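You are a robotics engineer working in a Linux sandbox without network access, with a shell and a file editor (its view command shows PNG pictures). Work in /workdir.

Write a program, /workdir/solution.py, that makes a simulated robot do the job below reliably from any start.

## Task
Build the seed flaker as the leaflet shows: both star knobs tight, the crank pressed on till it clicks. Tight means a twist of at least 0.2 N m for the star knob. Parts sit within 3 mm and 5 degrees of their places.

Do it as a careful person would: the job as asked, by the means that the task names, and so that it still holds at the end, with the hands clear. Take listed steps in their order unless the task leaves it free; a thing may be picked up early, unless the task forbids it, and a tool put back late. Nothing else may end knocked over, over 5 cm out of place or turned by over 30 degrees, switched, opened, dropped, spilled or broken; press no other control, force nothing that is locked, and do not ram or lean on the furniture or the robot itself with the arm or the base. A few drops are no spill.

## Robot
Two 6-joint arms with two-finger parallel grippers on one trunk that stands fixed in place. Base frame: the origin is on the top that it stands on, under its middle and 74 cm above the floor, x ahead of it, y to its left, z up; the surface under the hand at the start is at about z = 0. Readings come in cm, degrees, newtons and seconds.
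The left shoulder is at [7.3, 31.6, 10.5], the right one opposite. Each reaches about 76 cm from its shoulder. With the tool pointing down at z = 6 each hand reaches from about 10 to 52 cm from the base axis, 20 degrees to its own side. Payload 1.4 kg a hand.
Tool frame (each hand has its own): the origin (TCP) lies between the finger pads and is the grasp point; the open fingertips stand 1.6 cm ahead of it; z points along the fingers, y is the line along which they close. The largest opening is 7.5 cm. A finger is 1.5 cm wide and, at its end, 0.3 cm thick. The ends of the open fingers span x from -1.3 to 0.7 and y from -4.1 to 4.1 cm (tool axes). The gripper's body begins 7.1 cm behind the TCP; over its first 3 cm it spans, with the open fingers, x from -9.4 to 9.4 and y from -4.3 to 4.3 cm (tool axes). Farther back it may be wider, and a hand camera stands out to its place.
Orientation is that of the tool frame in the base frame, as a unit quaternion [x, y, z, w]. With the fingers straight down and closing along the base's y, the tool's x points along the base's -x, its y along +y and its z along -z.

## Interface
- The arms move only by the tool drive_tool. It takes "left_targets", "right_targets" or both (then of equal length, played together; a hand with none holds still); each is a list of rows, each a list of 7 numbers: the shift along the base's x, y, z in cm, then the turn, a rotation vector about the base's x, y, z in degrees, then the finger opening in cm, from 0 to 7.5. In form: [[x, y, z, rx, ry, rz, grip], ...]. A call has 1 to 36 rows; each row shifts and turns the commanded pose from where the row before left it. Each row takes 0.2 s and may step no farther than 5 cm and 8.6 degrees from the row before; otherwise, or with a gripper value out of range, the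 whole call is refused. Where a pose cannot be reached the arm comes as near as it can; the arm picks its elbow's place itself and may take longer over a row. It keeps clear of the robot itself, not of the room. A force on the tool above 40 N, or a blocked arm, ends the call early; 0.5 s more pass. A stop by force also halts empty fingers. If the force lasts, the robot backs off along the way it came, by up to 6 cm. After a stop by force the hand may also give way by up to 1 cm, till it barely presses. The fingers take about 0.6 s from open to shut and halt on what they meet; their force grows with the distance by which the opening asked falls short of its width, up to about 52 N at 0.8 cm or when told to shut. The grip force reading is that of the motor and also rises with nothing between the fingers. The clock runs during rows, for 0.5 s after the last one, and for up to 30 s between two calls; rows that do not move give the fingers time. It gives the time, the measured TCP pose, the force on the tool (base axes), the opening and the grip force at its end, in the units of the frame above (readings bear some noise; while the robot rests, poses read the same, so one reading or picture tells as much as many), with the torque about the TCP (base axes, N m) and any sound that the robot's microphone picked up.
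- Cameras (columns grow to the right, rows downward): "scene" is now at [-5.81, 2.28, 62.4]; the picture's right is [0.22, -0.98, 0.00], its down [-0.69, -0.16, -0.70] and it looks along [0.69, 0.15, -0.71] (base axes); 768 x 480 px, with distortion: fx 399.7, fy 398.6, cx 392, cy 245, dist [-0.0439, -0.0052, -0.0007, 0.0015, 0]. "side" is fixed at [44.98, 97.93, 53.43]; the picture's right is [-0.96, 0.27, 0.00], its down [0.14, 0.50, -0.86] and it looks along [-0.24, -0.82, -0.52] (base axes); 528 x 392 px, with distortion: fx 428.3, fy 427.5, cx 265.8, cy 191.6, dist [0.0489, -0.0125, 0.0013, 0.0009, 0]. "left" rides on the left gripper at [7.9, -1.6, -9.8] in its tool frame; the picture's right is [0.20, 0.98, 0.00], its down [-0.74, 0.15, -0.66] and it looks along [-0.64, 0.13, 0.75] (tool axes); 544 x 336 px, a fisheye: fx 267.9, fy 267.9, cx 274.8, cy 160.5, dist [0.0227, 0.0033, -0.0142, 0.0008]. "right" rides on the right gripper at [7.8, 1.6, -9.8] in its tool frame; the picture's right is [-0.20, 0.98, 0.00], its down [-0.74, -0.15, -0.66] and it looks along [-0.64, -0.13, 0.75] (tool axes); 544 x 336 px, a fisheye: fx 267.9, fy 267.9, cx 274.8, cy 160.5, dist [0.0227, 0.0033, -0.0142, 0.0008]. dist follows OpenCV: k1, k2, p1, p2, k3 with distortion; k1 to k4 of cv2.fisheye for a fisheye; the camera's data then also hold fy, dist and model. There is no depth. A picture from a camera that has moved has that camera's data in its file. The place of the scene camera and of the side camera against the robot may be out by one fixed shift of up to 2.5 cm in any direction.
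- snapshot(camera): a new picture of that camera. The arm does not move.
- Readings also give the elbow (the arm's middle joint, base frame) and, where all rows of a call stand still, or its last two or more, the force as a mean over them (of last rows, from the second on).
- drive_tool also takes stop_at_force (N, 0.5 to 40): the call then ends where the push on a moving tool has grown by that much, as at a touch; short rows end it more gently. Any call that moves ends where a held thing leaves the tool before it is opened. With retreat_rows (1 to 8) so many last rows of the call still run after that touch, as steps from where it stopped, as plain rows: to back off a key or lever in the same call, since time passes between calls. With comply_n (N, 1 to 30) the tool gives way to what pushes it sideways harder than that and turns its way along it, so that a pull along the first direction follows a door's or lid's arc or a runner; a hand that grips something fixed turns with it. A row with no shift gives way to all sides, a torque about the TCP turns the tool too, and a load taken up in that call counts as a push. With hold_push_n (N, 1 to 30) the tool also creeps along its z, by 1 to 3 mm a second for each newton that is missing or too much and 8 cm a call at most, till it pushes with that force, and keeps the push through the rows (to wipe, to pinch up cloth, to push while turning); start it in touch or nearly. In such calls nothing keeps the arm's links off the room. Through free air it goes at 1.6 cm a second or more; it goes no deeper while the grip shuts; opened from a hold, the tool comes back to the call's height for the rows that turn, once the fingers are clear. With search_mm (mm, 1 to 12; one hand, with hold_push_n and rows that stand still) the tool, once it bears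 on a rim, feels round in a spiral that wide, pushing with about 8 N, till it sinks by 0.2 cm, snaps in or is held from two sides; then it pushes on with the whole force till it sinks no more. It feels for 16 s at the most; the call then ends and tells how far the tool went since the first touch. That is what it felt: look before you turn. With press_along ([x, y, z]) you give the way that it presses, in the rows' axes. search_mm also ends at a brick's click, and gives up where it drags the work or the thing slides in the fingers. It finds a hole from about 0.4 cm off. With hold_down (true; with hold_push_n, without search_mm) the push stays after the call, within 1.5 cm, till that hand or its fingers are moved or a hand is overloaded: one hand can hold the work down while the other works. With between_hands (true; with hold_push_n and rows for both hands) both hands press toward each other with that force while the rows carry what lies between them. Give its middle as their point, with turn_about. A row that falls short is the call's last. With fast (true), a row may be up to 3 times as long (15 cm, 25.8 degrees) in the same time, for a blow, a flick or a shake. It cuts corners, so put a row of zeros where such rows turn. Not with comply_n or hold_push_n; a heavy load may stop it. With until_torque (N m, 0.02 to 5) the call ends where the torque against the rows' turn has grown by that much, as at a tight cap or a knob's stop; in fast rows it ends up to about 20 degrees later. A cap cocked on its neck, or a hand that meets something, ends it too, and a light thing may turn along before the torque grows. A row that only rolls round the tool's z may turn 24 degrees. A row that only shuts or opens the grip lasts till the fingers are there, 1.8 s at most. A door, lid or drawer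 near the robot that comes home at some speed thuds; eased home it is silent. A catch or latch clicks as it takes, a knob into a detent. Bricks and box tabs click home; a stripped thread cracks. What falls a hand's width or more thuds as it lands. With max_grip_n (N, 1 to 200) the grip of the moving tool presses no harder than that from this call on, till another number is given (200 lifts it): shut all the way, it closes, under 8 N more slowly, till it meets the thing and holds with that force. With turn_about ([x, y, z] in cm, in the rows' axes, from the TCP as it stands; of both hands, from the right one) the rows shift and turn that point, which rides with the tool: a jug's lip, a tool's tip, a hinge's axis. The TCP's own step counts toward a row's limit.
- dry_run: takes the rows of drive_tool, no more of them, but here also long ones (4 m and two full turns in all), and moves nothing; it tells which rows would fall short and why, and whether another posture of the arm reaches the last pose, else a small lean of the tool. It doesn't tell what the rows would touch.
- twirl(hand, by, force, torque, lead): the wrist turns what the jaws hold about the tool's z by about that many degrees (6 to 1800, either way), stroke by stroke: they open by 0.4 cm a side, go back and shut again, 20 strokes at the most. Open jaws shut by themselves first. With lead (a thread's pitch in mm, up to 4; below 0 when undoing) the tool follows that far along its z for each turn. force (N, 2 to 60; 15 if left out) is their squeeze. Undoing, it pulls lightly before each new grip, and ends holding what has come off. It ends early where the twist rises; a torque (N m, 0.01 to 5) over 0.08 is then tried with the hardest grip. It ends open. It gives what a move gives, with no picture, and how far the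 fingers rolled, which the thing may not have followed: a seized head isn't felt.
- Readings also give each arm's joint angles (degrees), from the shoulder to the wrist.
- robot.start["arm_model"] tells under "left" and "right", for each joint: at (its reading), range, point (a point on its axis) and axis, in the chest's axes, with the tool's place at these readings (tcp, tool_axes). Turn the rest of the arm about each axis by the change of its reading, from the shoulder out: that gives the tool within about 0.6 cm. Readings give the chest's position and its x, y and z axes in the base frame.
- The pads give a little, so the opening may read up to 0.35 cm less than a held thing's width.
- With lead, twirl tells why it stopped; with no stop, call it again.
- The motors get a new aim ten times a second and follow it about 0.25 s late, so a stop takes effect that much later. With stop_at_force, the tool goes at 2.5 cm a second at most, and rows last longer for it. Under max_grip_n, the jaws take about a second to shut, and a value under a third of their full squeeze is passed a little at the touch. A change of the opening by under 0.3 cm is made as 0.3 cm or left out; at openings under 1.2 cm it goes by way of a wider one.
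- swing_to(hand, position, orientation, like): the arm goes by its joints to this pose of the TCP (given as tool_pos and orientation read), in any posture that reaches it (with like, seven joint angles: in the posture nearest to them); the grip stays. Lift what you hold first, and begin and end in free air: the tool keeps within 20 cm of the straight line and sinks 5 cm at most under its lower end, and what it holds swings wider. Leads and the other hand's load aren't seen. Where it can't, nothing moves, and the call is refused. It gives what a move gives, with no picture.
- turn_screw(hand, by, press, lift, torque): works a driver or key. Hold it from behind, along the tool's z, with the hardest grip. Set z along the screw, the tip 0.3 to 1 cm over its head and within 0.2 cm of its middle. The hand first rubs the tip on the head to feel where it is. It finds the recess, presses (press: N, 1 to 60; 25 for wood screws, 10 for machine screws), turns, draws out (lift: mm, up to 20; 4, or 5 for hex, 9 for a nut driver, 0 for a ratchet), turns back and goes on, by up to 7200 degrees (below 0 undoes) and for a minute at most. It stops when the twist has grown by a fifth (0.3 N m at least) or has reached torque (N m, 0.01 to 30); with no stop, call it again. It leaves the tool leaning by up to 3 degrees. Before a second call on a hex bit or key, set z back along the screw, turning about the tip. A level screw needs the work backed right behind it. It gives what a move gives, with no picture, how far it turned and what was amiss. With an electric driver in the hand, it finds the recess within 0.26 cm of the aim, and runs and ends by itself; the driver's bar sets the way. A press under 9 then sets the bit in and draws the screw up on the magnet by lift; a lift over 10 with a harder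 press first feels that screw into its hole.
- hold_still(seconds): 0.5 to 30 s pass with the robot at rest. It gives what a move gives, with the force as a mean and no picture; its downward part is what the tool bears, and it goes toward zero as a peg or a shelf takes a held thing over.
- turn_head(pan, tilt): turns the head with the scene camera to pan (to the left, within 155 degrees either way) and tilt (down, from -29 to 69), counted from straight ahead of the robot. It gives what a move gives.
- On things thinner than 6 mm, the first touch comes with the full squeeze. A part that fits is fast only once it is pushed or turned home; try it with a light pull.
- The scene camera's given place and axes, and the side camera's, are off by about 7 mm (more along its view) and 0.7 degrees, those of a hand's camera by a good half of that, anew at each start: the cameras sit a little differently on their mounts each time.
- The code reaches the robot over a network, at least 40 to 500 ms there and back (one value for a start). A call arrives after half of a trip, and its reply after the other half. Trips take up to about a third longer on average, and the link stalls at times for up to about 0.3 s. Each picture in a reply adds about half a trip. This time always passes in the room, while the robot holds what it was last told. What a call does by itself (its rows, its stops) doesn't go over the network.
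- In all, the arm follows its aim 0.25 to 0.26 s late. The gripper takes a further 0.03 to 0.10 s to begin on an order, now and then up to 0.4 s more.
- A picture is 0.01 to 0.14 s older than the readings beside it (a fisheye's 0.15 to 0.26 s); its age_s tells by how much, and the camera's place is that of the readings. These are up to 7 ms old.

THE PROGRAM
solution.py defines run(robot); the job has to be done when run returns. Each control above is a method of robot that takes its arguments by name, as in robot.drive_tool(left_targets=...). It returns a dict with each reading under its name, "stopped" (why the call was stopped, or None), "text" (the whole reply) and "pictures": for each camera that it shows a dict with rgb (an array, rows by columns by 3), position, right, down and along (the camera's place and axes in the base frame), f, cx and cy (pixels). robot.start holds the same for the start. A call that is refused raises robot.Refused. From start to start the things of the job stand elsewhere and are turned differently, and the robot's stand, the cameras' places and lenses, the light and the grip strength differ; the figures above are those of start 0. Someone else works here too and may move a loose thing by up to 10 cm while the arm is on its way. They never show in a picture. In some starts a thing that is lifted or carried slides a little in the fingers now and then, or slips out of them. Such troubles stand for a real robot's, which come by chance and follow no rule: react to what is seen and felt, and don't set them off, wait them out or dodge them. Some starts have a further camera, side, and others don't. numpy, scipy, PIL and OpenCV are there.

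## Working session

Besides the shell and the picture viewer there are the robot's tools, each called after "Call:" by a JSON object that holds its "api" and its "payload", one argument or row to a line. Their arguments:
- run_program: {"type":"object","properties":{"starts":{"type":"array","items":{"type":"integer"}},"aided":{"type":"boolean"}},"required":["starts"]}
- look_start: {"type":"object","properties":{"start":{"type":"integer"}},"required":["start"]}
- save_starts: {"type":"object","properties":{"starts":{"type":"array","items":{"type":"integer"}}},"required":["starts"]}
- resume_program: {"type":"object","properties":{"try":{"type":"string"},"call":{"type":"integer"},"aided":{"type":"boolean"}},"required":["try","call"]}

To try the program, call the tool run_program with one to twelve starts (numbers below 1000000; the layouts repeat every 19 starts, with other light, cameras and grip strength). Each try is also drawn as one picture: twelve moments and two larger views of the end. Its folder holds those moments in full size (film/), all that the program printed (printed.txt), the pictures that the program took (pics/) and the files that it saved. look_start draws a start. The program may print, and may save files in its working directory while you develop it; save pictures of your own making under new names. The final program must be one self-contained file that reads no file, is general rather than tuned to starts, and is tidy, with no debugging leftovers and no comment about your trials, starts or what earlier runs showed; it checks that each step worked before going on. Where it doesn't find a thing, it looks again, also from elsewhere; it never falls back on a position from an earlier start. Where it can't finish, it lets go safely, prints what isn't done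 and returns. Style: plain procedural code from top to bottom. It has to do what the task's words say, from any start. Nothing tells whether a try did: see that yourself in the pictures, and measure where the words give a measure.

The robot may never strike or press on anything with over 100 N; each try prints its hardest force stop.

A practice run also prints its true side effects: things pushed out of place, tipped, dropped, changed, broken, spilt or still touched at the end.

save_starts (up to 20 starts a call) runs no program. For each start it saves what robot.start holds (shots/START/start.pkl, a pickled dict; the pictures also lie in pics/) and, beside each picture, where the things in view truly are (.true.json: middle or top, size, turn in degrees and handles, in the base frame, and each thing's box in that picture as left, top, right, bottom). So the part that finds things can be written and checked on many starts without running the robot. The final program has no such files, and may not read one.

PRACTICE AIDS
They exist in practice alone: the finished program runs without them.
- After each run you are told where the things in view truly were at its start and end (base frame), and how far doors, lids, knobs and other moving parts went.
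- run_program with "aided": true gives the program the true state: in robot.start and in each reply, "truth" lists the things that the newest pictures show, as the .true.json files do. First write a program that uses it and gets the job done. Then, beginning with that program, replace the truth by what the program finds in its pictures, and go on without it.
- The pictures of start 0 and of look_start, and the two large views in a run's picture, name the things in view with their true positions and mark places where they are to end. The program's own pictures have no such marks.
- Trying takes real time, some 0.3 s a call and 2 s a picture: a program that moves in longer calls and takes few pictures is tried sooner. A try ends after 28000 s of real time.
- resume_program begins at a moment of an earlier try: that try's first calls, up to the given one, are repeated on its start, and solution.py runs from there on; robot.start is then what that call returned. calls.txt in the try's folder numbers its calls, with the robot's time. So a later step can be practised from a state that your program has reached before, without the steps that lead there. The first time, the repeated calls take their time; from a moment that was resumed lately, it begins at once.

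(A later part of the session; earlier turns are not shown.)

```bash
cd /workdir && cat src/60_looking.py src/70_places.py
```

```text
# ----------------------------------------------------------------------------------------- looking

def viewpoint(hand, targets, around, aside=(), distances=(20, 34), covers=None, tries=120):
    """Motor angles from which the hand's camera sees most of each group of target points.

    Views that differ from those out of the places in aside are preferred.
    """
    arm = WORLD.arms[hand]
    lens = arm.lens
    middle, mount = np.mean([points.mean(0) for points in targets], axis=0), relative(hand + " eye", hand)
    bodies, balls = covers or (part_screens(), NOTHING[1])
    views = []
    for i in range(tries * 6):
        turn, down, pitch, roll = WORLD.dice.uniform((-85, 12, -22, -20), (85, 70, 3, 20))
        camera = at(*middle, bearing(middle - arm.points[0]) + turn) @ turned(y=90 + down) @ turned(z=90 + roll)
        camera = camera @ at(z=-WORLD.dice.uniform(*distances)) @ turned(x=pitch) @ turned(y=WORLD.dice.uniform(-18, 18))
        q = arm.q if i == 0 else motors_for(hand, camera @ inv(mount))
        if joint_margin(hand, q) < 3:
            continue
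        tool = true_tool(hand, q)
        camera = tool @ mount
        fingers = [(shape, T, 0.3) for shape, T in gripper_bodies(tool, 7.5)[:2]]
        shares = [(in_view(lens, to_pixels(lens, apply(inv(camera), points)) * 1.1 - (27, 14))
                   & unhidden(points, camera[:3, 3], (bodies + fingers, balls))).mean() for points in targets]
        ray = (middle - camera[:3, 3]) / norm(middle - camera[:3, 3])
        novelty = min([norm(np.cross(ray, middle - place)) / norm(middle - place) for place in aside], default=1)
        merit = np.prod(np.add(shares, 0.02)) ** (1 / len(shares)) * (0.25 + novelty) / np.sqrt(norm(middle - camera[:3, 3]))
        views.append((merit * (1.25 if i == 0 else 1), q))
        if len(views) >= tries:
            break
    for _, q in sorted(views, key=lambda view: -view[0]):
        if clearance(hand, q, around, 7.5) > 2.5:
            return q
    return None


def go_and_look(hand, targets, aside=(), distances=(20, 34)):
    """A picture of the target points from a good place, or None if there is none."""
    q = viewpoint(hand, targets, surroundings(hand), aside, distances)
    if q is None:
        return None
    WORLD.arms[hand].grip = 7.5
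    travel(hand, q)
    return take(hand)


def area_points(middle, half):
    return corners(*(np.linspace(m + 2 - h, m + h - 2, 7) for m, h in zip(middle, half)), (1, 4))


def blind_box(middle, half, height):
    """A body that keeps the arms out of a box in which parts may stand unseen."""
    shape = new_shape()
    add_solid(shape, corners(*((-h, h) for h in half), (0, height)), None)
    return finished(shape), at(*middle), 0


def bench():
    """The middle and the half sides of the area that the trays span, with a strip in front of them."""
    low = np.min([tray.T[:2, 3] - tray.half for tray in WORLD.trays], axis=0) - (7, 1)
    high = np.max([tray.T[:2, 3] + tray.half for tray in WORLD.trays], axis=0) + 1
    return (low + high) / 2, (high - low) / 2


def tray_places():
    return np.vstack([apply(tray.T, grid((0, 0), tray.half - 1.5)) for tray in WORLD.trays])


def survey():
    """Finds the trays and all parts, and learns the errors of the arms and of their cameras on the way."""
    for hand in HANDS:
        park(hand)
    WORLD.found = set()
    for pan, tilt in ((20, 54), (28, 48), (10, 50)):
        note(WORLD.robot.turn_head(pan=pan, tilt=tilt))
        scene = take("scene")
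        WORLD.trays = find_trays(scene)
        if len(WORLD.trays) == 2 and search([scene], "foot", grid(*bench())):
            break
    else:
        raise Trouble("the foot and the two trays are not in sight")
    for name in PARTS[1:]:
        if kind_of(name) not in ("side", "long", "short", "panel", "crank"):
            search([scene], name, tray_places())
    WORLD.unknown = {hand: blind_box(tray.T[:2, 3], tray.half, 14.5) for hand, tray in zip(HANDS, WORLD.trays)}
    pictures, votes = [], {name: 0 for name in PARTS}
    for hand, tray in zip(HANDS, WORLD.trays):
        foot, places = apply(pose("foot"), SHAPES["foot"]["edges"][::8, :3]) + 0.1 * UP, []
        for targets in ([[foot]] if hand == "left" else []) + [[area_points(tray.T[:2, 3], tray.half)]] * 3:
            picture = go_and_look(hand, targets, places, (26, 42))
            if picture is not None:
                track_fingers(picture)
                for name, seen in track_all(picture, WORLD.found).items():
                    votes[name] += {True: 1, False: -1, None: 0}[seen]
                places.append(pose(picture.eye)[:3, 3])
                pictures.append(keep(picture, len(pictures)))
        if hand == "left":
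            park(hand)
    WORLD.trays = find_trays(scene) or WORLD.trays
    WORLD.found -= {name for name in PARTS if votes[name] <= 0}
    for name in PARTS:
        if name not in WORLD.found:
            log("search", name, search(pictures + [scene], name, grid(*bench()) if name == "foot" else tray_places()))
    if "foot" not in WORLD.found:
        raise Trouble("the foot is not in sight")
    vote = sum(label_side(picture) for picture in pictures + [scene])
    log("label", vote, votes)
    if vote < 0:
        set_node("foot", None, pose("foot") @ turned(z=180), RESTING + SLIDING * 0.2)
    for name in PARTS:
        if name not in WORLD.found:
            look_for(name)
    WORLD.unknown = {}
    WORLD.racks = [middle_of(name) for name in WORLD.found if kind_of(name) in ("side", "panel", "long", "short", "top")]


def look_for(name):
    """Searches for a part with the hands' cameras: first round where it was last, then all over the top."""
    middle, half = bench()
    areas = [(middle_of(name)[:2], (12, 12))] if name in WORLD.nodes else []
    areas += [(middle + half * (0, share), half * (1, 0.4)) for share in (-0.66, 0.66, 0)]
    riders = set(WORLD.seats) - {name} if name == "foot" else set()
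    before, tall = pose(name) if name in WORLD.nodes else at(), np.ptp(shape_of(name)["points"][:, 2]) + 1.5
    for middle, half in areas:
        hand = min(HANDS, key=lambda hand: norm(WORLD.arms[hand].points[0, :2] - middle) + 99 * bool(WORLD.arms[hand].holds))
        pictures, places = [], []
        for _ in range(3):
            WORLD.unknown["search"] = blind_box(middle, half, tall)
            picture = go_and_look(hand, [area_points(middle, half)], places, (22, 40))
            del WORLD.unknown["search"]
            if picture is None:
                continue
            track_all(picture, WORLD.found - riders)
            places.append(pose(picture.eye)[:3, 3])
            pictures.append(keep(picture, len(pictures)))
            WORLD.found -= riders
            found = len(pictures) > 1 and search(pictures, name, grid(middle, half))
            WORLD.found |= riders
            log("look for", name, middle, found, found and twist_of(pose(name)))
            if found:
                if name == "foot" and abs(yaw_of(inv(before) @ pose(name))) > 90:
                    set_node(name, None, pose(name) @ turned(z=180), RESTING + SLIDING * 0.2)
                return
    raise Trouble(f"the {name} is nowhere to be seen")
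# ----------------------------------------------------------------------------- grasps and places

def pinches(point, azimuth, width, spare, tilts, best=20):
    """Grasps from above whose pads meet at point; spare is how much wider the fingers open for them."""
    return [SimpleNamespace(T=tool_at(point, azimuth + turn, tilt) @ at(z=-1), width=width, spare=spare,
                            cost=abs(tilt - best) / 10) for turn, tilt in product((0, 180), tilts)]


def all_round(grasps, turns):
    return [SimpleNamespace(**{**vars(grasp), "T": at(yaw=turn) @ grasp.T}) for grasp, turn in product(grasps, turns)]


CLOCK = range(0, 360, 30)
STROKE, THREAD, TIGHT = 110, 0.1, 0.34
GRASPS = {"foot": pinches((0, 0, 2.05), 90, 6.48, 1.0, (10, 20), 10),
          "side": pinches((0, 0, 9.6), 90, 1.4, 2.2, (0, 10, 20, 30), 10),
          "long": pinches((0, 0, 0.2), 0, 3.18, 1.6, (10, 20, 30)),
          "short": pinches((0, 0, 0.2), 0, 3.18, 1.6, (10, 20, 30)),
          "block": pinches((0, 0, 2.35), 90, 2.06, 1.6, (0, 10, 20, 30), 10),
          "panel": pinches((0, 0, 4.7), 0, 0.4, 2.2, (10, 20, 30, 40)),
          "top": all_round(pinches((3.3, 0, 0.7), 90, 3.8, 1.2, (10, 20, 30))
                           + pinches((0, 3.1, 0.7), 0, 3.4, 1.2, (10, 20, 30)), (0, 180)),
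          "knob": all_round(pinches((0, 0, 1.0), 0, 2.55, 2.0, (10, 16), 10), CLOCK[:6]),
          "crank": pinches((1.8, 2.8, 0.3), 90, 0.49, 1.6, (0, 15, 30)),
          "drawer": [grasp for x in (-1.6, 1.6) for grasp in pinches((x, -0.1, 2.9), 0, 1.0, 2.0, (0, 15, 30), 10)],
          "hopper": all_round(pinches((0, 3.4, 6.3), 0, 0.3, 2.2, (10, 20, 30, 40)), CLOCK),
          "lid": all_round(pinches((0, 0, 2.4), 0, 2.02, 2.2, (10, 20, 30, 40)), CLOCK[:6])}


def place(seats, holders, feelers, entry, slack=0.04, hover=0.25, way=UP, spare=1.0, short=0.0, bite=0.3):
    """Where a part belongs.

    seats: its equally good poses in the foot's frame. holders: the parts that take it.
    feelers: its points that have to go in first, and slack: how far aside they may be.
    It comes in against way, goes in from entry on, waits hover before that and is let go short of its seat,
    by opening the fingers by spare.
    """
    return SimpleNamespace(seats=seats, holders=holders, feelers=np.array(feelers, float), entry=entry, slack=slack,
                           hover=hover, way=np.array(way, float), spare=spare, short=short, bite=bite)


def turns_of(seat, turns=(0, 180)):
    return [seat @ at(yaw=turn) for turn in turns]


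def places_of_parts():
    sides, axle, middle = ["side 1", "side 2"], [(-SIDE_X, 0, 0), (SIDE_X, 0, 0)], [(0, 0, 0)]
    rear = [seat for lean in (0, 15) for seat in turns_of(at(0, NOTCH_Y, AXLE_HEIGHT) @ turned(x=lean))]
    front = [at(0, -NOTCH_Y, AXLE_HEIGHT) @ turned(x=lean) for lean in (25, 32)]
    places = {"short roller": place(rear, sides, axle, 3.92, 0.07, 1.4),
              "long roller": place(front, sides, axle, 3.92, 0.07, 1.4, spare=0.45, short=0.75),
              "top": place(turns_of(at(z=SIDE_TOP)), sides, axle, STUD_TIP - SIDE_TOP, 0.06, spare=0.8),
              "crank": place([at(6.5, -NOTCH_Y, AXLE_HEIGHT) @ turned(x=-turn) for turn in range(0, 181, 30)],
                             ["long roller"], middle, 1.5, way=(1, 0, 0), spare=0.6),
              "drawer": place([at(0, -4.8, FOOT_TOP)], sides, corners((-3.2, 3.2), [9.58], [0]), 9.58, 0.07, 0.4,
                              (0, -1, 0), 0.8, 4.4),
              "hopper": place(turns_of(at(z=PLATE_TOP - 0.8), CLOCK), ["top"], middle, 0.8, 0.08),
              "lid": place(turns_of(at(z=PLATE_TOP + 5.51), CLOCK), ["hopper"], middle, 0.69, 0.08)}
    for i, s in ((1, -1), (2, 1)):
        side = f"side {i}"
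        places[side] = place([at(s * SIDE_X, 0, SLOT_FLOOR, 90 + 90 * s)], ["foot"],
                             corners((-0.7, 0.7), (-4.8, 4.8), [0]), FOOT_TOP - SLOT_FLOOR)
        places[f"panel {i}"] = place(turns_of(at(0, -s * GROOVE_Y, 6.5)), sides, corners((-3.7, 3.7), [0], [0]), 6.0)
        places[f"knob {i}"] = place(turns_of(at(s * SIDE_X, 0, PLATE_TOP), CLOCK), [side], middle, STUD_TIP - PLATE_TOP, bite=-0.3)
        for j, y in ((i, NOTCH_Y), (i + 2, -NOTCH_Y)):
            places[f"block {j}"] = place(turns_of(at(s * SIDE_X, y, SIDE_TOP - 3)), [side],
                                         corners((-0.7, 0.7), (-0.5, 0.5), [0]), 3.0, spare=0.8)
    return places


PLACES = places_of_parts()


def seat_pose(name, seat):
    """Where that seat truly is, by the poses of the parts that make it up."""
    holders, points = PLACES[name].holders, apply(seat, PLACES[name].feelers)
    nearest = [min(holders, key=lambda holder: norm(WORLD.seats[holder][:3, 3] - point)) for point in points]
    mates = np.array([apply(relative(holder, "foot") @ inv(WORLD.seats[holder]), point)
                      for holder, point in zip(nearest, points)])
    arms = (points - points.mean(0)) * (1, 1, 0)
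    yaw = np.cross(arms, mates - points)[:, 2].sum() / ((arms ** 2).sum() + 1e-6) / RAD
    return pose("foot") @ at(*mates.mean(0), yaw) @ frame(-points.mean(0)) @ seat


def outward(name, distance):
    """The shift that draws a part so far out of its seat."""
    return frame(pose("foot")[:3, :3] @ PLACES[name].way * distance)


def retreat(tool, distance):
    """The shift that draws open fingers off a part, as steeply upward as they allow."""
    way = UP - tool[2, 1] * tool[:3, 1]
    return frame(way / norm(way) * distance) if tool[2, 2] < -0.5 else frame(-tool[:3, 2] * distance)


def ease(hand, tools):
    """How comfortable the least comfortable of these tool poses is for the arm; below zero if it won't do."""
    worst = 9
    for tool in tools:
        q = motors_for(hand, tool)
        if joint_margin(hand, q) < 3:
            return -1
        worst = min(worst, min(joint_margin(hand, q), 15) / 5 + min(q[2], 60) / 20 - norm(tool[:2, 3] - WORLD.arms[hand].points[0, :2]) / 15 + 5)
    return worst


def carries(name, start, goals, hands=HANDS):
    """The ways, best first, in which a hand can take a part from start to one of the goals.

    A goal is the poses that the part goes through there, the one where it is let go first.
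    """
    options, spare = [], PLACES[name].spare
    for hand, grasp in product(hands, GRASPS[kind_of(name)]):
        tool = start @ grasp.T
        taking = ease(hand, [tool, at(z=5) @ tool]) if tool[2, 2] < -0.4 else -1
        for i, goal in enumerate(goals if taking > 0 else ()):
            tools = [T @ grasp.T for T in goal]
            putting = ease(hand, tools + [retreat(tools[0], 3) @ tools[0]]) if tools[0][2, 2] < 0.1 else -1
            if putting > 0:
                options.append((grasp.cost - 0.5 * taking - putting, hand, grasp, i))
    arounds, clear = {hand: surroundings(hand, [name], []) for hand in hands}, {}
    for _, hand, grasp, i in sorted(options, key=lambda option: option[0]):
        if (hand, id(grasp)) not in clear:
            clear[hand, id(grasp)] = clearance(hand, motors_for(hand, start @ grasp.T), arounds[hand], grasp.width + grasp.spare) > 0.15
        if clear[hand, id(grasp)] and all(
                clearance(hand, motors_for(hand, T @ grasp.T), arounds[hand], grasp.width + min(spare, grasp.spare)) > -0.06
                for T in goals[i]):
            yield hand, grasp, i


def seat_goals(name):
    spot = PLACES[name]
    goals = [[outward(name, out) @ seat_pose(name, seat) for out in (spot.short, spot.entry + 1.5)]
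             for seat in spot.seats]
    return [goal + [goal[0] @ at(yaw=-STROKE)] for goal in goals] if kind_of(name) == "knob" else goals
```

```bash
cd /workdir && cat src/80_handling.py src/85_foot.py
```

```text
# ---------------------------------------------------------------------------------------- handling

def glance(hand, names):
    picture = take(hand)
    track_fingers(picture)
    return track_all(picture, names)


def is_held(hand):
    """Whether the part is still between the fingers; if it has slid there, its new pose is taken in."""
    arm = WORLD.arms[hand]
    if abs(arm.width - arm.grasp.width) > max(0.6, 0.3 * arm.grasp.width) or arm.width < 0.05:
        return False
    picture = take(hand)
    for _ in range(3):
        loosen(arm.holds, *slip_of(arm.holds))
        if track(picture, arm.holds):
            return True
    return arm.width > 0.25


def move_to(hand, tool):
    """Settles the tool at a pose, by a planned way unless it is close by."""
    goal = reach(hand, tool)
    if sweep(hand, WORLD.arms[hand].q, goal) < 2.5:
        settle(hand, goal)
    else:
        travel(hand, goal, exact=True)


def go_straight(hand, tool, step=0.8, **options):
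    """Moves the tool along a line and eases it in; tells why it stopped, or None."""
    path = [WORLD.arms[hand].q] + straight(hand, pose(hand), tool, step)
    return play(hand, path[1:-1] + [path[-1] + (path[-2] - path[-1]) * share for share in (0.5, 0.2, 0.06, 0, 0)], **options)


def pick(hand, name, grasp):
    """Closes the hand on the part."""
    arm, shape = WORLD.arms[hand], shape_of(name)
    arm.grip = min(7.5, grasp.width + grasp.spare + 1.5)
    height = apply(pose(name), shape["points"])[:, 2].max() - (pose(name) @ grasp.T)[2, 3] + 2.8
    for _ in range(4):
        move_to(hand, at(z=height) @ pose(name) @ grasp.T)
        if not glance(hand, [name])[name]:
            WORLD.found.discard(name)
            raise Trouble(f"the {name} isn't where it was")
        error = twist_of(inv(at(z=height) @ pose(name) @ grasp.T) @ pose(hand))
        log("over", name, error)
        if norm(error / (0.4, 0.2, 0.4, 3, 3, 2)) < 1:
            break
    arm.grip = min(7.5, grasp.width + grasp.spare)
    must(go_straight(hand, pose(name) @ grasp.T), f"reaching for the {name}")
    error = twist_of(inv(pose(name) @ grasp.T) @ pose(hand))
    width = set_grip(hand, 0)
    log("at", name, error, width)
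    if not grasp.width - 0.6 < width < grasp.width + 0.4:
        raise Trouble(f"the fingers didn't close well on the {name}")
    pads = pose(hand) @ at(z=1)
    hand_over(name, hand)
    loosen(name, (0.1, 0.3, 0.1, 2, 1.5, 2.5), pads)
    across = adjoint(inv(grasp.T @ at(z=1)))
    learn(name, hand, inv(grasp.T), across.T @ np.diag([0, 150, 0, 2, 0, 2.0]) @ across)
    arm.holds, arm.grasp = name, grasp


def lift(hand, name, grasp):
    pick(hand, name, grasp)
    must(shift(hand, 3.2 * UP), f"lifting the {name}")


def let_go(hand, name, parent, spare):
    arm = WORLD.arms[hand]
    set_grip(hand, arm.width + spare + 0.15)
    hand_over(name, parent)
    arm.holds, arm.lag = None, TRAILING
    loosen(name, (0.08, 0.08, 0.1, 1, 1, 1))
    path = straight(hand, pose(hand), retreat(pose(hand), 3.2) @ pose(hand), 0.7)
    must(play(hand, path), f"leaving the {name}")


def set_down(hand, name, spot):
    """Stands the part on the top at that pose."""
    move_to(hand, at(z=1.5) @ spot @ inv(relative(name, hand)))
    glance(hand, [name])
    move_to(hand, at(z=0.8) @ spot @ inv(relative(name, hand)))
    must(go_straight(hand, at(z=-0.4) @ spot @ inv(relative(name, hand))), f"setting down the {name}")
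    log("set down", name, twist_of(inv(spot) @ pose(name)))
    rest = at(*(pose(name) @ inv(spot) @ level(spot))[:2, 3], spot[2, 3], yaw_of(pose(name) @ inv(spot))) @ frame(turn=spot[:3, :3])
    let_go(hand, name, None, 1.5)
    set_node(name, None, rest, RESTING + SLIDING * 0.25, level(rest))


def free_spots(name):
    """Poses in which the part could stand free on the top or in a tray, those between the arms first."""
    shape, rest = shape_of(name), shape_of(name)["rests"][-1]
    radius = norm(apply(rest, shape["points"])[:, :2] - apply(rest, shape["middle"])[:2], axis=1).max()
    rim = np.array([heading(angle) for angle in CLOCK]) * (radius + 1)
    points = corners(np.arange(14, 44, 2), np.arange(-30, 50, 2), [0])
    for point in sorted(points, key=lambda point: norm(point[:2] - (22, 0))):
        floors = floor_under(np.vstack([point + rim, point + rim * 0.5]))
        if (np.ptp(floors) == 0 and all(norm(rack[:2] - point[:2]) > radius + 4.5 for rack in WORLD.racks)
                and all(distance_to(shape_of(part), apply(inv(pose(part)), [point + UP * 1.5]))[0] > radius + 2.5
                        for part in WORLD.found - {name})):
            yield [at(*point[:2], floors[0], yaw) @ rest @ frame(-shape["middle"] * (1, 1, 0))
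                   for yaw in (range(0, 360, 45) if shape["period"] else [0])]


def fetch(name, goals):
    """Takes the part so that it can go to one of the goals, after changing grip on the top if need be."""
    if name not in WORLD.found:
        look_for(name)
    for _ in range(3):
        twins = [part for part in sorted(WORLD.found - set(WORLD.seats)) if kind_of(part) == kind_of(name)]
        for twin in sorted(twins, key=lambda part: norm(middle_of(part) - middle_of("foot"))):
            WORLD.nodes[name], WORLD.nodes[twin] = WORLD.nodes[twin], WORLD.nodes[name]
            for hand, grasp, i in carries(name, pose(name), goals):
                lift(hand, name, grasp)
                return hand, i
            WORLD.nodes[name], WORLD.nodes[twin] = WORLD.nodes[twin], WORLD.nodes[name]
        for spots, _ in zip(free_spots(name), range(12)):
            spots = [spot for spot in spots if any(carries(name, spot, goals))]
            way = next(carries(name, pose(name), [[spot, at(z=3) @ spot] for spot in spots]), None)
            if way:
                lift(way[0], name, way[1])
                set_down(way[0], name, spots[way[2]])
                break
        else:
            break
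    WORLD.found.discard(name)
    raise Trouble(f"no hand can bring the {name} to its place")


def watch(hand, name, seat, aside):
    """Moves the other hand to where its camera sees the held part and its place."""
    spot, observer = PLACES[name], other(hand)
    hold, shape = inv(relative(name, hand)), shape_of(name)
    stages = [motors_for(hand, outward(name, out) @ seat_pose(name, seat) @ hold) for out in (spot.short, spot.entry + 1.5)]
    mouth = apply(outward(name, spot.entry) @ seat_pose(name, seat), spot.feelers)
    groups = []
    for part in [name] + spot.holders:
        points = apply(pose(part), outline(shape_of(part), 30 * UP)[:, :3])
        groups.append(points[np.argsort(norm(points[:, None] - mouth, axis=2).min(1))[:80:2]])
    _, bodies, balls = robot_screens(observer)
    covers = bodies + part_screens(), balls
    q = viewpoint(observer, groups, surroundings(observer, other_at=[WORLD.arms[hand].q] + [q for q in stages if q is not None]),
                  aside, (22, 37), covers, 200)
    if q is not None and norm(q - WORLD.arms[observer].q) > 1:
        WORLD.arms[observer].grip = 7.5
        travel(observer, q)
    aside.append(pose(observer + " eye")[:3, 3])


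def site_parts(name):
    return {"foot", *PLACES[name].holders, name} | ({"side 1", "side 2", "top"} & set(WORLD.seats))


def entry_stroke(hand, name, seat):
    """The motor angles at which the held part just meets its place, and their change per cm of going in.

    Downward, the shoulder or the elbow does it alone, so that the other joints stay as they are.
    """
    spot, hold = PLACES[name], inv(relative(name, hand))
    target = outward(name, spot.entry) @ seat_pose(name, seat)
    q = reach(hand, target @ hold)
    if not spot.way[2]:
        return q, q - reach(hand, outward(name, 1) @ target @ hold)
    _, points, axes = chain(WORLD.arms[hand], q + WORLD.arms[hand].errors[:6])
    speeds = np.cross(axes, apply(target, spot.feelers.mean(0)) - points)[:4] * RAD
    inward = speeds @ outward(name, -1)[:3, 3]
    joint = np.argmax(np.abs(inward) / norm(speeds, axis=1) + 0.1 * np.abs(inward))
    return q, np.eye(6)[joint] / inward[joint]


def offsets(hand, name, seat, q):
    """How far the feelers would be out of the seat at these motor angles, and how far aside."""
    spot, back = PLACES[name], inv(pose("foot"))
    errors = (apply(back @ true_tool(hand, q) @ relative(name, hand), spot.feelers)
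              - apply(back @ seat_pose(name, seat), spot.feelers))
    out = errors @ spot.way
    return out.mean(), errors - out[:, None] * spot.way


def line_up(hand, name, seat):
    """Settles just before the place until one stroke would take the part in; gives that stroke.

    The joints that pitch and those that swing settle anew only while their share of the error is too large.
    """
    spot, arm, moving = PLACES[name], WORLD.arms[hand], np.ones(6)
    for attempt in range(9):
        q, stroke = entry_stroke(hand, name, seat)
        settle(hand, q - stroke * spot.hover, moving=moving, back=BACK_OFF if spot.way[2] else -stroke - np.sign(stroke))
        if attempt == 0:
            for camera in HANDS:
                log(glance(camera, site_parts(name)))
            q, stroke = entry_stroke(hand, name, seat)
        out = offsets(hand, name, seat, arm.q)[0] - spot.entry
        entry = arm.q + stroke * out
        errors = [np.abs(offsets(hand, name, seat, np.where(group, entry, q))[1]).max() for group in (1, PITCH, 1 - PITCH)]
        log("line", name, "%.2f" % out, offsets(hand, name, seat, entry)[1].mean(0) * 10, np.multiply(errors, 10), moving)
        limit = spot.slack * (0.9 + 0.08 * attempt)
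        if errors[0] < limit or out > spot.hover + 0.9:
            break
        bad = np.array(errors[1:]) >= min(0.75 * limit, max(errors[1:]))
        moving = np.where(PITCH, bad[0] or out < 0.08, bad[1]) | (not spot.way[2])
    return stroke * (out + 0.7) * (errors[0] < 0.25)


def come_near(hand, name, seat):
    """Settles in free air before the place; a part that goes in level comes level, and a little high."""
    if PLACES[name].way[2]:
        return move_to(hand, outward(name, PLACES[name].entry + 1.5) @ seat_pose(name, seat) @ inv(relative(name, hand)))
    q, stroke = entry_stroke(hand, name, at(z=1.3) @ seat)
    travel(hand, q - stroke * 2)
    settle(hand, q - stroke, back=-stroke - np.sign(stroke))


def enter(hand, name, seat):
    """Brings the held part to its place and starts it in."""
    spot, arm = PLACES[name], WORLD.arms[hand]
    come_near(hand, name, seat)
    seen = glance(hand, site_parts(name))
    if not seen[name] and not is_held(hand):
        raise Trouble(f"the {name} has slipped out")
    if seen["foot"] is False and not any(seen[part] for part in set(WORLD.seats) & set(seen)):
        WORLD.found.discard("foot")
        raise Trouble("the foot isn't where it was")
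    lag = arm.lag
    aside = [] if spot.way[2] else [pose(hand + " eye")[:3, 3], (outward(name, 30) @ seat_pose(name, seat))[:3, 3]]
    first, second = 0.11 * np.eye(3)[spot.way == 0]
    for attempt, nudge in enumerate((0 * first, 0 * first, first, -first, second, -second, 2 * first, -2 * first)):
        watch(hand, name, seat, aside)
        log(glance(other(hand), site_parts(name)))
        if attempt == 0:
            watch(hand, name, seat, aside)
        stroke = line_up(hand, name, frame(nudge) @ seat)
        start = arm.planned.copy()
        must(play(hand, [start + stroke * share for share in (0.2, 0.4, 0.6, 0.8, 1, 1)]), f"putting in the {name}")
        out, across = offsets(hand, name, seat, arm.q)
        log("entered", name, "%.2f" % (spot.entry - out), across.mean(0) * 10, np.sqrt(np.diag(doubt(name, spot.holders[0]))) * 10)
        if stroke.any() and spot.entry - out > spot.bite:
            return
        log(glance(other(hand), site_parts(name)))
        arm.lag = lag
        must(shift(hand, outward(name, 1.2)[:3, 3]), f"drawing back the {name}")
        loosen(name, (0.04, 0.04, 0.04, 0.5, 0.5, 0.5))
    raise Trouble(f"the {name} doesn't go in")


def push_home(hand, name, seat):
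    """Pushes a part that was let go along its way in, with shut fingers."""
    hold = WORLD.arms[hand].grasp.T
    tips = at(z=shape_of(name)["points"][:, 2].max() - (hold @ at(z=1.55))[2, 3]) @ hold
    if name == "drawer":
        tips = at(0, -2.5, 1.3) @ turned(x=20) @ frame(turn=hold[:3, :3]) @ at(z=-1.55)
    set_grip(hand, 0)
    move_to(hand, outward(name, 2) @ pose(name) @ tips)
    must(go_straight(hand, outward(name, -0.8) @ seat_pose(name, seat) @ tips, 0.35), f"pushing in the {name}")
    log("pushed", twist_of(inv(seat_pose(name, seat) @ tips) @ pose(hand)))
    must(shift(hand, outward(name, 3)[:3, 3] + UP), f"leaving the {name}")


def stands_out(hand, name, seat):
    """How far a part that was let go in its seat is seen to stand out of it."""
    set_node(name, "foot", inv(pose("foot")) @ seat_pose(name, seat), (0.05, 0.05, 0.05, 0.3, 0.3, 0.5))
    loosen("foot", SLIDING * 0.03)
    seen = [glance(camera, site_parts(name))[name] for camera in HANDS]
    places = [pose(camera + " eye")[:3, 3] for camera in HANDS]
    while not any(seen) and len(seen) < 4:
        picture = go_and_look(hand, [apply(pose(name), shape_of(name)["edges"][::3, :3])], places, (16, 28))
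        seen.append(picture and track_all(picture, site_parts(name))[name])
        places.append(pose(hand + " eye")[:3, 3])
    log("seated", name, seen, twist_of(inv(seat_pose(name, seat)) @ pose(name)), twist_of(inv(seat) @ relative(name, "foot")))
    if False in seen and not any(seen):
        WORLD.found.discard(name)
        raise Trouble(f"the {name} has left its place")
    return (pose(name) - seat_pose(name, seat))[:3, 3] @ outward(name, 1)[:3, 3]


def check_seat(hand, name, seat):
    """Makes sure that a part sits home."""
    for attempt in range(3):
        if attempt:
            push_home(hand, name, seat)
        if stands_out(hand, name, seat) < 0.22 + 0.04 * attempt:
            WORLD.seats[name] = seat
            return
    raise Trouble(f"the {name} doesn't sit right")


def put(hand, name, seat):
    """Puts the held part into its seat and lets go."""
    spot, arm = PLACES[name], WORLD.arms[hand]
    enter(hand, name, seat)
    for beyond in (0.4, 1.0):
        goal = outward(name, spot.short or -beyond) @ seat_pose(name, seat) @ inv(relative(name, hand))
        must(go_straight(hand, goal, 0.5), f"putting in the {name}")
        if offsets(hand, name, seat, arm.q)[0] > 1.6 * spot.short + 0.2:
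            loosen(name, (0.1, 0.1, 0.2, 1, 1, 1))
            for camera in HANDS:
                glance(camera, site_parts(name))
        out, across = offsets(hand, name, seat, arm.q)
        log("home", name, "%.2f" % out, across.mean(0) * 10)
        if out < 1.6 * spot.short + 0.2:
            let_go(hand, name, "foot", spot.spare)
            return check_seat(hand, name, seat)
    raise Trouble(f"the {name} sticks on its way in")
# ---------------------------------------------------------------------------- the steps of their own

def site_pose():
    """Where the foot is to stand: near the right tray, and well within the reach of the left arm."""
    base = WORLD.arms["left"].points[0] * (1, 1, 0)
    for margin, angle in product((3, 2.5, 2, 1), range(-40, 20)):
        site = at(*(base + 28 * heading(angle)), angle - 54)
        if not floor_under(apply(site, corners(*(np.linspace(-h - margin, h + margin, 8) for h in (7.5, 6)), [0]))).any():
            return site
    raise Trouble("there is no room between the trays")


def slides(site):
    """The ways in which the left hand can slide the foot towards the site, by way of the middle of the gap."""
    now = at(*pose("foot")[:2, 3], 0, yaw_of(pose("foot")))
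    lane = corners([site[0, 3]], np.arange(-10, 60.0), [0])
    left, right = WORLD.trays
    lane = lane[(floor_under(lane) == 0) & (lane[:, 1] < left.T[1, 3]) & (lane[:, 1] > right.T[1, 3])].mean(0)
    miss, around = wrapped(yaw_of(site) - yaw_of(now)), surroundings("left", ["foot"], [])
    for short in range(0, 180, 30):
        for turn, grasp in product((miss, miss - 360 * np.sign(miss)), GRASPS["foot"]):
            turn -= np.sign(turn) * short
            stops = [at(*lane, yaw_of(now) + turn * share) for share in np.linspace(0, 1, 5)] if abs(turn) > 15 else []
            stops = [now] + stops + ([] if short else [site])
            qs = [motors_for("left", stop @ grasp.T) for stop in stops]
            if (all(joint_margin("left", q) > 8 and clearance("left", q, around, 7.5) > 0.8 for q in qs)
                    and np.abs(np.diff(qs, axis=0)).max() < 100):
                yield grasp, stops[1:]


def slide_foot():
    """The foot is too heavy to carry: the fingers hold it by its slots, take off some weight and slide it."""
    site = site_pose()
    for _ in range(4):
        if "foot" not in WORLD.found:
            look_for("foot")
        if norm(twist_of(inv(site) @ pose("foot")) / (2.5, 2.5, 9, 9, 9, 8)) < 1:
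            WORLD.seats["foot"] = at()
            return
        grasp, stops = next(slides(site), (None, None))
        if grasp is None:
            break
        pick("left", "foot", grasp)
        tools = [at(z=0.3) @ stop @ inv(relative("foot", "left")) for stop in [pose("foot")] + stops]
        for A, B in zip(tools, tools[1:]):
            way = (B - A)[:3, 3]
            must(play("left", straight("left", A, B, 1.2), way / max(norm(way), 3) * 6), "sliding the foot")
        for force in np.arange(8, 22, 2.5):
            log("slid", twist_of(inv(stops[-1]) @ pose("foot")))
            miss = (stops[-1] - pose("foot"))[:3, 3] * (1, 1, 0)
            if norm(miss) < 1.4:
                break
            must(play("left", [reach("left", tools[-1])] * 3, miss / norm(miss) * force), "sliding the foot")
        for _ in range(2):
            must(play("left", [WORLD.arms["left"].q] * 2), "sliding the foot")
        let_go("left", "foot", None, 1.0)
        set_node("foot", None, at(*pose("foot")[:2, 3], 0, yaw_of(pose("foot"))), RESTING + SLIDING * 0.3)
        log(glance("left", ["foot"]))
    raise Trouble("the foot can't be brought into reach")
```

```bash
cd /workdir && cat src/86_knob.py src/87_crank.py src/90_job.py; cat t6.py t7.py why.py
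```

```text
def swivel(hand, axis, hold, start, end, **options):
    """Turns the tool about the z of axis, from one angle to another; hold is the tool's pose at zero."""
    path = [motors_for(hand, axis @ at(yaw=angle) @ hold) for angle in np.linspace(start, end, int(abs(end - start) / 7) + 2)]
    if min(joint_margin(hand, q) for q in path) < -3:
        raise Trouble(f"the {hand} arm can't turn that far")
    return play(hand, path + path[-1:], **options)


def holds_fast(hand, pull):
    """Whether the held part stays behind when the tool is told to draw back by so much."""
    arm = WORLD.arms[hand]
    q, before = arm.q, pose(hand)[:3, 3]
    must(shift(hand, pull, 0.3), "trying a part")
    share = (pose(hand)[:3, 3] - before) @ pull / (pull @ pull)
    log("pull", share)
    if share < 0.45:
        must(play(hand, [q, q]), "trying a part")
    return share < 0.45


def start_thread(hand, name, seat):
    """Sets the held knob on its stud and turns it under a light push until the thread has caught."""
    caught = False
    for _ in range(7):
        if not caught:
            enter(hand, name, seat)
            axis, hold = seat_pose(name, seat) @ at(z=0.25), inv(relative(name, hand))
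        cocked = swivel(hand, axis, hold, 0, -STROKE, until_torque=0.35)
        if cocked:
            must(swivel(hand, axis, hold, yaw_of(inv(axis) @ pose(hand) @ inv(hold)), 10), "turning back")
        caught = holds_fast(hand, 0.8 * UP)
        if caught and not cocked:
            return
    raise Trouble(f"the {name} doesn't go on its stud")


def screw_on(hand, name, seat):
    """Runs the held knob down its stud, stroke by stroke, and tightens it to well over the twist asked for."""
    hold, height, idle = WORLD.arms[hand].grasp.T, 0.58, [0.05]
    if WORLD.arms[hand].holds:
        start_thread(hand, name, seat)
        hand_over(name, "foot")
        WORLD.arms[hand].holds, WORLD.arms[hand].lag, WORLD.threaded[name] = None, TRAILING, (hand, seat)
    else:
        WORLD.arms[hand].grip, height = 3.6, 0.3
        move_to(hand, at(z=3.5) @ seat_pose(name, seat) @ hold)
        glance(hand, site_parts(name))
        must(go_straight(hand, at(z=height) @ seat_pose(name, seat) @ hold), f"reaching for the {name}")
    for stroke in range(36):
        set_grip(hand, 3.6)
        axis = seat_pose(name, seat)
        must(swivel(hand, axis @ at(z=height), hold, yaw_of(inv(axis) @ pose(hand) @ inv(hold)), 0), "turning back")
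        if stroke < 2 or stroke % 5 == 0:
            set_node(name, "foot", seat @ at(z=height), (0.1, 0.1, 0.12, 1, 1, 0))
            if not glance(hand, site_parts(name))[name]:
                loosen(name, *slip_of(name))
                if not glance(other(hand), site_parts(name))[name] and not glance(hand, [name])[name]:
                    del WORLD.threaded[name]
                    WORLD.found.discard(name)
                    raise Trouble(f"the {name} has left its stud")
            axis = seat_pose(name, seat)
            height = max(0, (inv(axis) @ pose(name))[2, 3])
        if abs(set_grip(hand, 0) - 2.55) > 0.35:
            raise Trouble(f"the fingers didn't close well on the {name}")
        stopped = swivel(hand, axis @ at(z=height - 0.05), hold, 0, -STROKE, until_torque=0.25)
        height, twists = max(0, height - THREAD * STROKE / 360), [0]
        idle += [] if stopped else [WORLD.reply[hand + "_wrist_torque"][2]]
        log("stroke", stroke, "%.2f" % height, WORLD.reply[hand + "_wrist_torque"], stopped)
        angle = yaw_of(inv(axis) @ pose(hand) @ inv(hold))
        while stopped and angle > -STROKE:
            step = 1.5 if twists[-1] > 0.12 else 4
            must(swivel(hand, axis @ at(z=height), hold, angle, angle - step), f"tightening the {name}")
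            angle -= step
            twists.append(WORLD.reply[hand + "_wrist_torque"][2] - np.median(idle))
            log("twist", "%.0f %.2f" % (angle, twists[-1]))
            if min(twists[-2:]) > TIGHT:
                let_go(hand, name, "foot", PLACES[name].spare)
                return check_seat(hand, name, seat)
    raise Trouble(f"the {name} doesn't get tight")
def press(hand, name, seat, force):
    """Aims the soft arm so that the held part presses along its way in with that force."""
    arm = WORLD.arms[hand]
    T = outward(name, offsets(hand, name, seat, arm.q)[0] - 0.2 * np.sign(force)) @ seat_pose(name, seat)
    held = relative(name, hand)
    must(play(hand, [reach(hand, T @ inv(held))] * 4, outward(name, -force)[:3, 3], held[:3, 3]), f"pressing on the {name}")
    log("push", force, "%.2f" % offsets(hand, name, seat, arm.q)[0], offsets(hand, name, seat, arm.q)[1])
    return any(sound in str(WORLD.reply.get("heard")) for sound in ("snap", "click"))


def press_on(hand, name, seat):
    """Slides the held crank on to its shaft and presses ever harder until it clicks."""
    for _ in range(3):
        enter(hand, name, seat)
        clicked = any(press(hand, name, seat, force) for force in (0, 1, 2, 3, 5, 8, 11, 13, 15, 17, 19, 21, 23, 25))
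        for force in (8, 2, 0, -2, 0):
            press(hand, name, seat, force)
        if clicked and offsets(hand, name, seat, WORLD.arms[hand].q)[0] < 0.7:
            break
        must(shift(hand, outward(name, 3)[:3, 3], 0.5), f"drawing off the {name}")
    else:
        raise Trouble(f"the {name} doesn't click")
    let_go(hand, name, "foot", PLACES[name].spare)
    WORLD.robot.hold_still(seconds=3)
    picture, merits = take(hand), {}
    for turn in range(0, 360, 15):
        set_node(name, "foot", seat @ turned(x=turn), (0.1, 0.1, 0.1, 7, 1, 1))
        merits[turn] = evidence(picture, name)[0]
    log({k: round(v, 1) for k, v in merits.items()})
    WORLD.seats[name] = seat @ turned(x=max(merits, key=merits.get))
    set_node(name, "foot", WORLD.seats[name], (0.1, 0.1, 0.1, 7, 1, 1))


def slide_in(hand, name, seat):
    """Starts the drawer in, then pushes it home by its knob with shut fingers."""
    spot = PLACES[name]
    enter(hand, name, at(z=0.2) @ seat)
    goal = outward(name, spot.short) @ seat_pose(name, at(z=0.1) @ seat) @ inv(relative(name, hand))
    must(go_straight(hand, goal, 0.5), f"putting in the {name}")
    log("home", name, offsets(hand, name, seat, WORLD.arms[hand].q))
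    let_go(hand, name, "foot", spot.spare)
    log(glance(hand, site_parts(name)))
    push_home(hand, name, seat)
    check_seat(hand, name, seat)
# ----------------------------------------------------------------------------------------- the job

ORDER = ("side 1", "side 2", "short roller", "long roller", "block 1", "block 2", "block 3", "block 4",
         "panel 1", "panel 2", "top", "knob 1", "knob 2", "crank", "drawer", "hopper", "lid")


def put_aside(hand):
    """Stands what the hand holds on a free spot."""
    name, hold = WORLD.arms[hand].holds, inv(relative(WORLD.arms[hand].holds, hand))
    for spots in free_spots(name):
        for spot in spots:
            if ease(hand, [spot @ hold, at(z=3) @ spot @ hold]) > 0 and clearance(
                    hand, motors_for(hand, spot @ hold), surroundings(hand, other_at=[]), 7.5) > 0.1:
                return set_down(hand, name, spot)
    raise Trouble(f"there is no spot for the {name}")


def held_for(name):
    """The hand that already holds the part and a seat that it can reach so, or None."""
    for hand in (hand for hand in HANDS if WORLD.arms[hand].holds == name):
        hold = inv(relative(name, hand))
        comfort = [ease(hand, [T @ hold for T in goal]) for goal in seat_goals(name)]
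        if max(comfort) > 0:
            return hand, int(np.argmax(comfort))
        put_aside(hand)
    return None


def fit(name):
    if "foot" not in WORLD.found:
        look_for("foot")
    if name in WORLD.threaded:
        hand, seat = WORLD.threaded[name]
    else:
        hand, i = held_for(name) or fetch(name, seat_goals(name))
        seat = PLACES[name].seats[i]
    WORLD.arms[hand].seat = seat
    {"knob": screw_on, "crank": press_on, "drawer": slide_in}.get(kind_of(name), put)(hand, name, seat)


def recover():
    """Draws the hands clear after a mishap, and finds out whether they still hold their parts."""
    WORLD.unknown.pop("search", None)
    for hand in HANDS:
        arm = WORLD.arms[hand]
        name, away = arm.holds, 3 * UP
        if name == "foot":
            let_go(hand, name, None, 1.0)
        elif name and not is_held(hand):
            hand_over(name, None)
            WORLD.found.discard(name)
            arm.holds, arm.lag = None, TRAILING
        elif name:
            out, across = offsets(hand, name, arm.seat, arm.q)
            if np.abs(across).max() < 1 and out < PLACES[name].entry + 1:
                away = outward(name, PLACES[name].entry + 1.5 - out)[:3, 3]
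        if arm.holds is None and arm.grip == 0:
            set_grip(hand, arm.width + 1.2)
        if clearance(hand, arm.q, surroundings(hand), load=load_of(hand)) < 1:
            shift(hand, away, 0.6)
    for hand in HANDS:
        if WORLD.arms[hand].holds is None:
            park(hand)


def persist(step, *arguments, tries=6):
    """Does a step, and tries it again after a mishap."""
    for attempt in range(tries):
        try:
            if attempt:
                recover()
            return step(*arguments)
        except (Trouble, WORLD.robot.Refused) as trouble:
            log("TROUBLE", trouble)
            if attempt == tries - 1:
                raise Trouble(trouble) from None


def clear_away():
    for hand in HANDS:
        if WORLD.arms[hand].holds:
            put_aside(hand)
    for hand in HANDS:
        park(hand)


def run(robot):
    begin(robot)
    try:
        persist(survey, tries=3)
        persist(slide_foot)
        for name in ORDER:
            persist(fit, name)
    except Trouble as trouble:
        print(f"Gave up: {trouble}. Not fitted: {', '.join(name for name in ORDER if name not in WORLD.seats)}.")
    try:
        persist(clear_away, tries=3)
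    except Trouble as trouble:
        print(f"The hands are not clear: {trouble}.")
import harness,flaker as F,pickle,glob
from flaker import *
d='runs/036_start2/'
fs=[f for f in sorted(glob.glob(d+'st/*')) if int(f[-8:-4])<712][-1];dice=pickle.load(open(fs,'rb'))[2]['dice']
harness.load(F,d+'st/0714.pkl');WORLD.dice=dice
rec={n:hs for n,hs,fn in pickle.load(open(d+'rec.pkl','rb'))}
WORLD.adrift=set();arm=WORLD.arms['right'];arm.q=rec[711]['right'][1]
seat=at(z=1.3)@at(z=.2)@PLACES['drawer'].seats[0]
q,stroke=entry_stroke('right','drawer',seat);goal=q-2*stroke
print(goal,rec[712]['right'][0])
ar=surroundings('right');st=route('right',goal,ar);print(np.array(st))
for q in paced('right',st): print(true_tool('right',q)[:3,3],'%.2f'%clearance('right',q,ar,load=load_of('right')),end=' | ')
import harness,flaker as F,pickle,glob,time
from flaker import *
harness.load(F,'runs/036_start4/st/0686.pkl');WORLD.adrift=set()
F.travel=lambda h,q:print('view',q,true_tool(h,q)[:3,3])
vp=F.viewpoint
def v(hand,g,ar,aside,dist,cov,n):
    for d in (dist,(14,24),(14,45)):
        t=time.time();q=vp(hand,g,ar,aside,d,cov,n);print(d,q,None if q is None else (true_tool(hand,q)@relative(hand+' eye',hand))[:3,3],time.time()-t)
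    return q
F.viewpoint=v
for k in range(2): watch('right','drawer',at(z=.2)@PLACES['drawer'].seats[0],[pose('right eye')[:3,3]])
print(pose('right')[:3,3],pose('right eye')[:3,3])
import harness,flaker as F,pickle,sys,glob
from flaker import *
def load(run,ck):
    d=sorted(glob.glob(f'runs/{run}*'),key=len)[0]
    n,st=pickle.load(open(f'{d}/ck_{ck}.pkl','rb'));vars(WORLD).update(st)
def why(name,start=None,goals=None):
    start=pose(name) if start is None else start;goals=goals or seat_goals(name);spare=PLACES[name].spare
    print(name,twist_of(start),'foot',twist_of(pose('foot')))
    for hand in HANDS:
        ar=surroundings(hand,[name],[]);rows=[]
        for g in GRASPS[kind_of(name)]:
            tool=start@g.T;q=motors_for(hand,tool);m=joint_margin(hand,q)
            c=clearance(hand,q,ar,g.width+g.spare) if m>0 else -9
            best=(-99,-9)
            for goal in goals:
                tools=[T@g.T for T in goal];mm=min(joint_margin(hand,motors_for(hand,t)) for t in tools+[retreat(tools[0],3)@tools[0]])
                if mm>0 and tools[0][2,2]<.1:
                    cc=min(clearance(hand,motors_for(hand,t),ar,g.width+min(spare,g.spare)) for t in tools)
                    if (mm>3,cc)>(best[0]>3,best[1]): best=(mm,cc)
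            rows.append('%.0f/%.2f>%.0f/%.2f'%(m,c,*best))
        print(hand,' '.join(rows[:24]))
if __name__=='__main__':
    load(sys.argv[1],sys.argv[2]);why(sys.argv[3])
```

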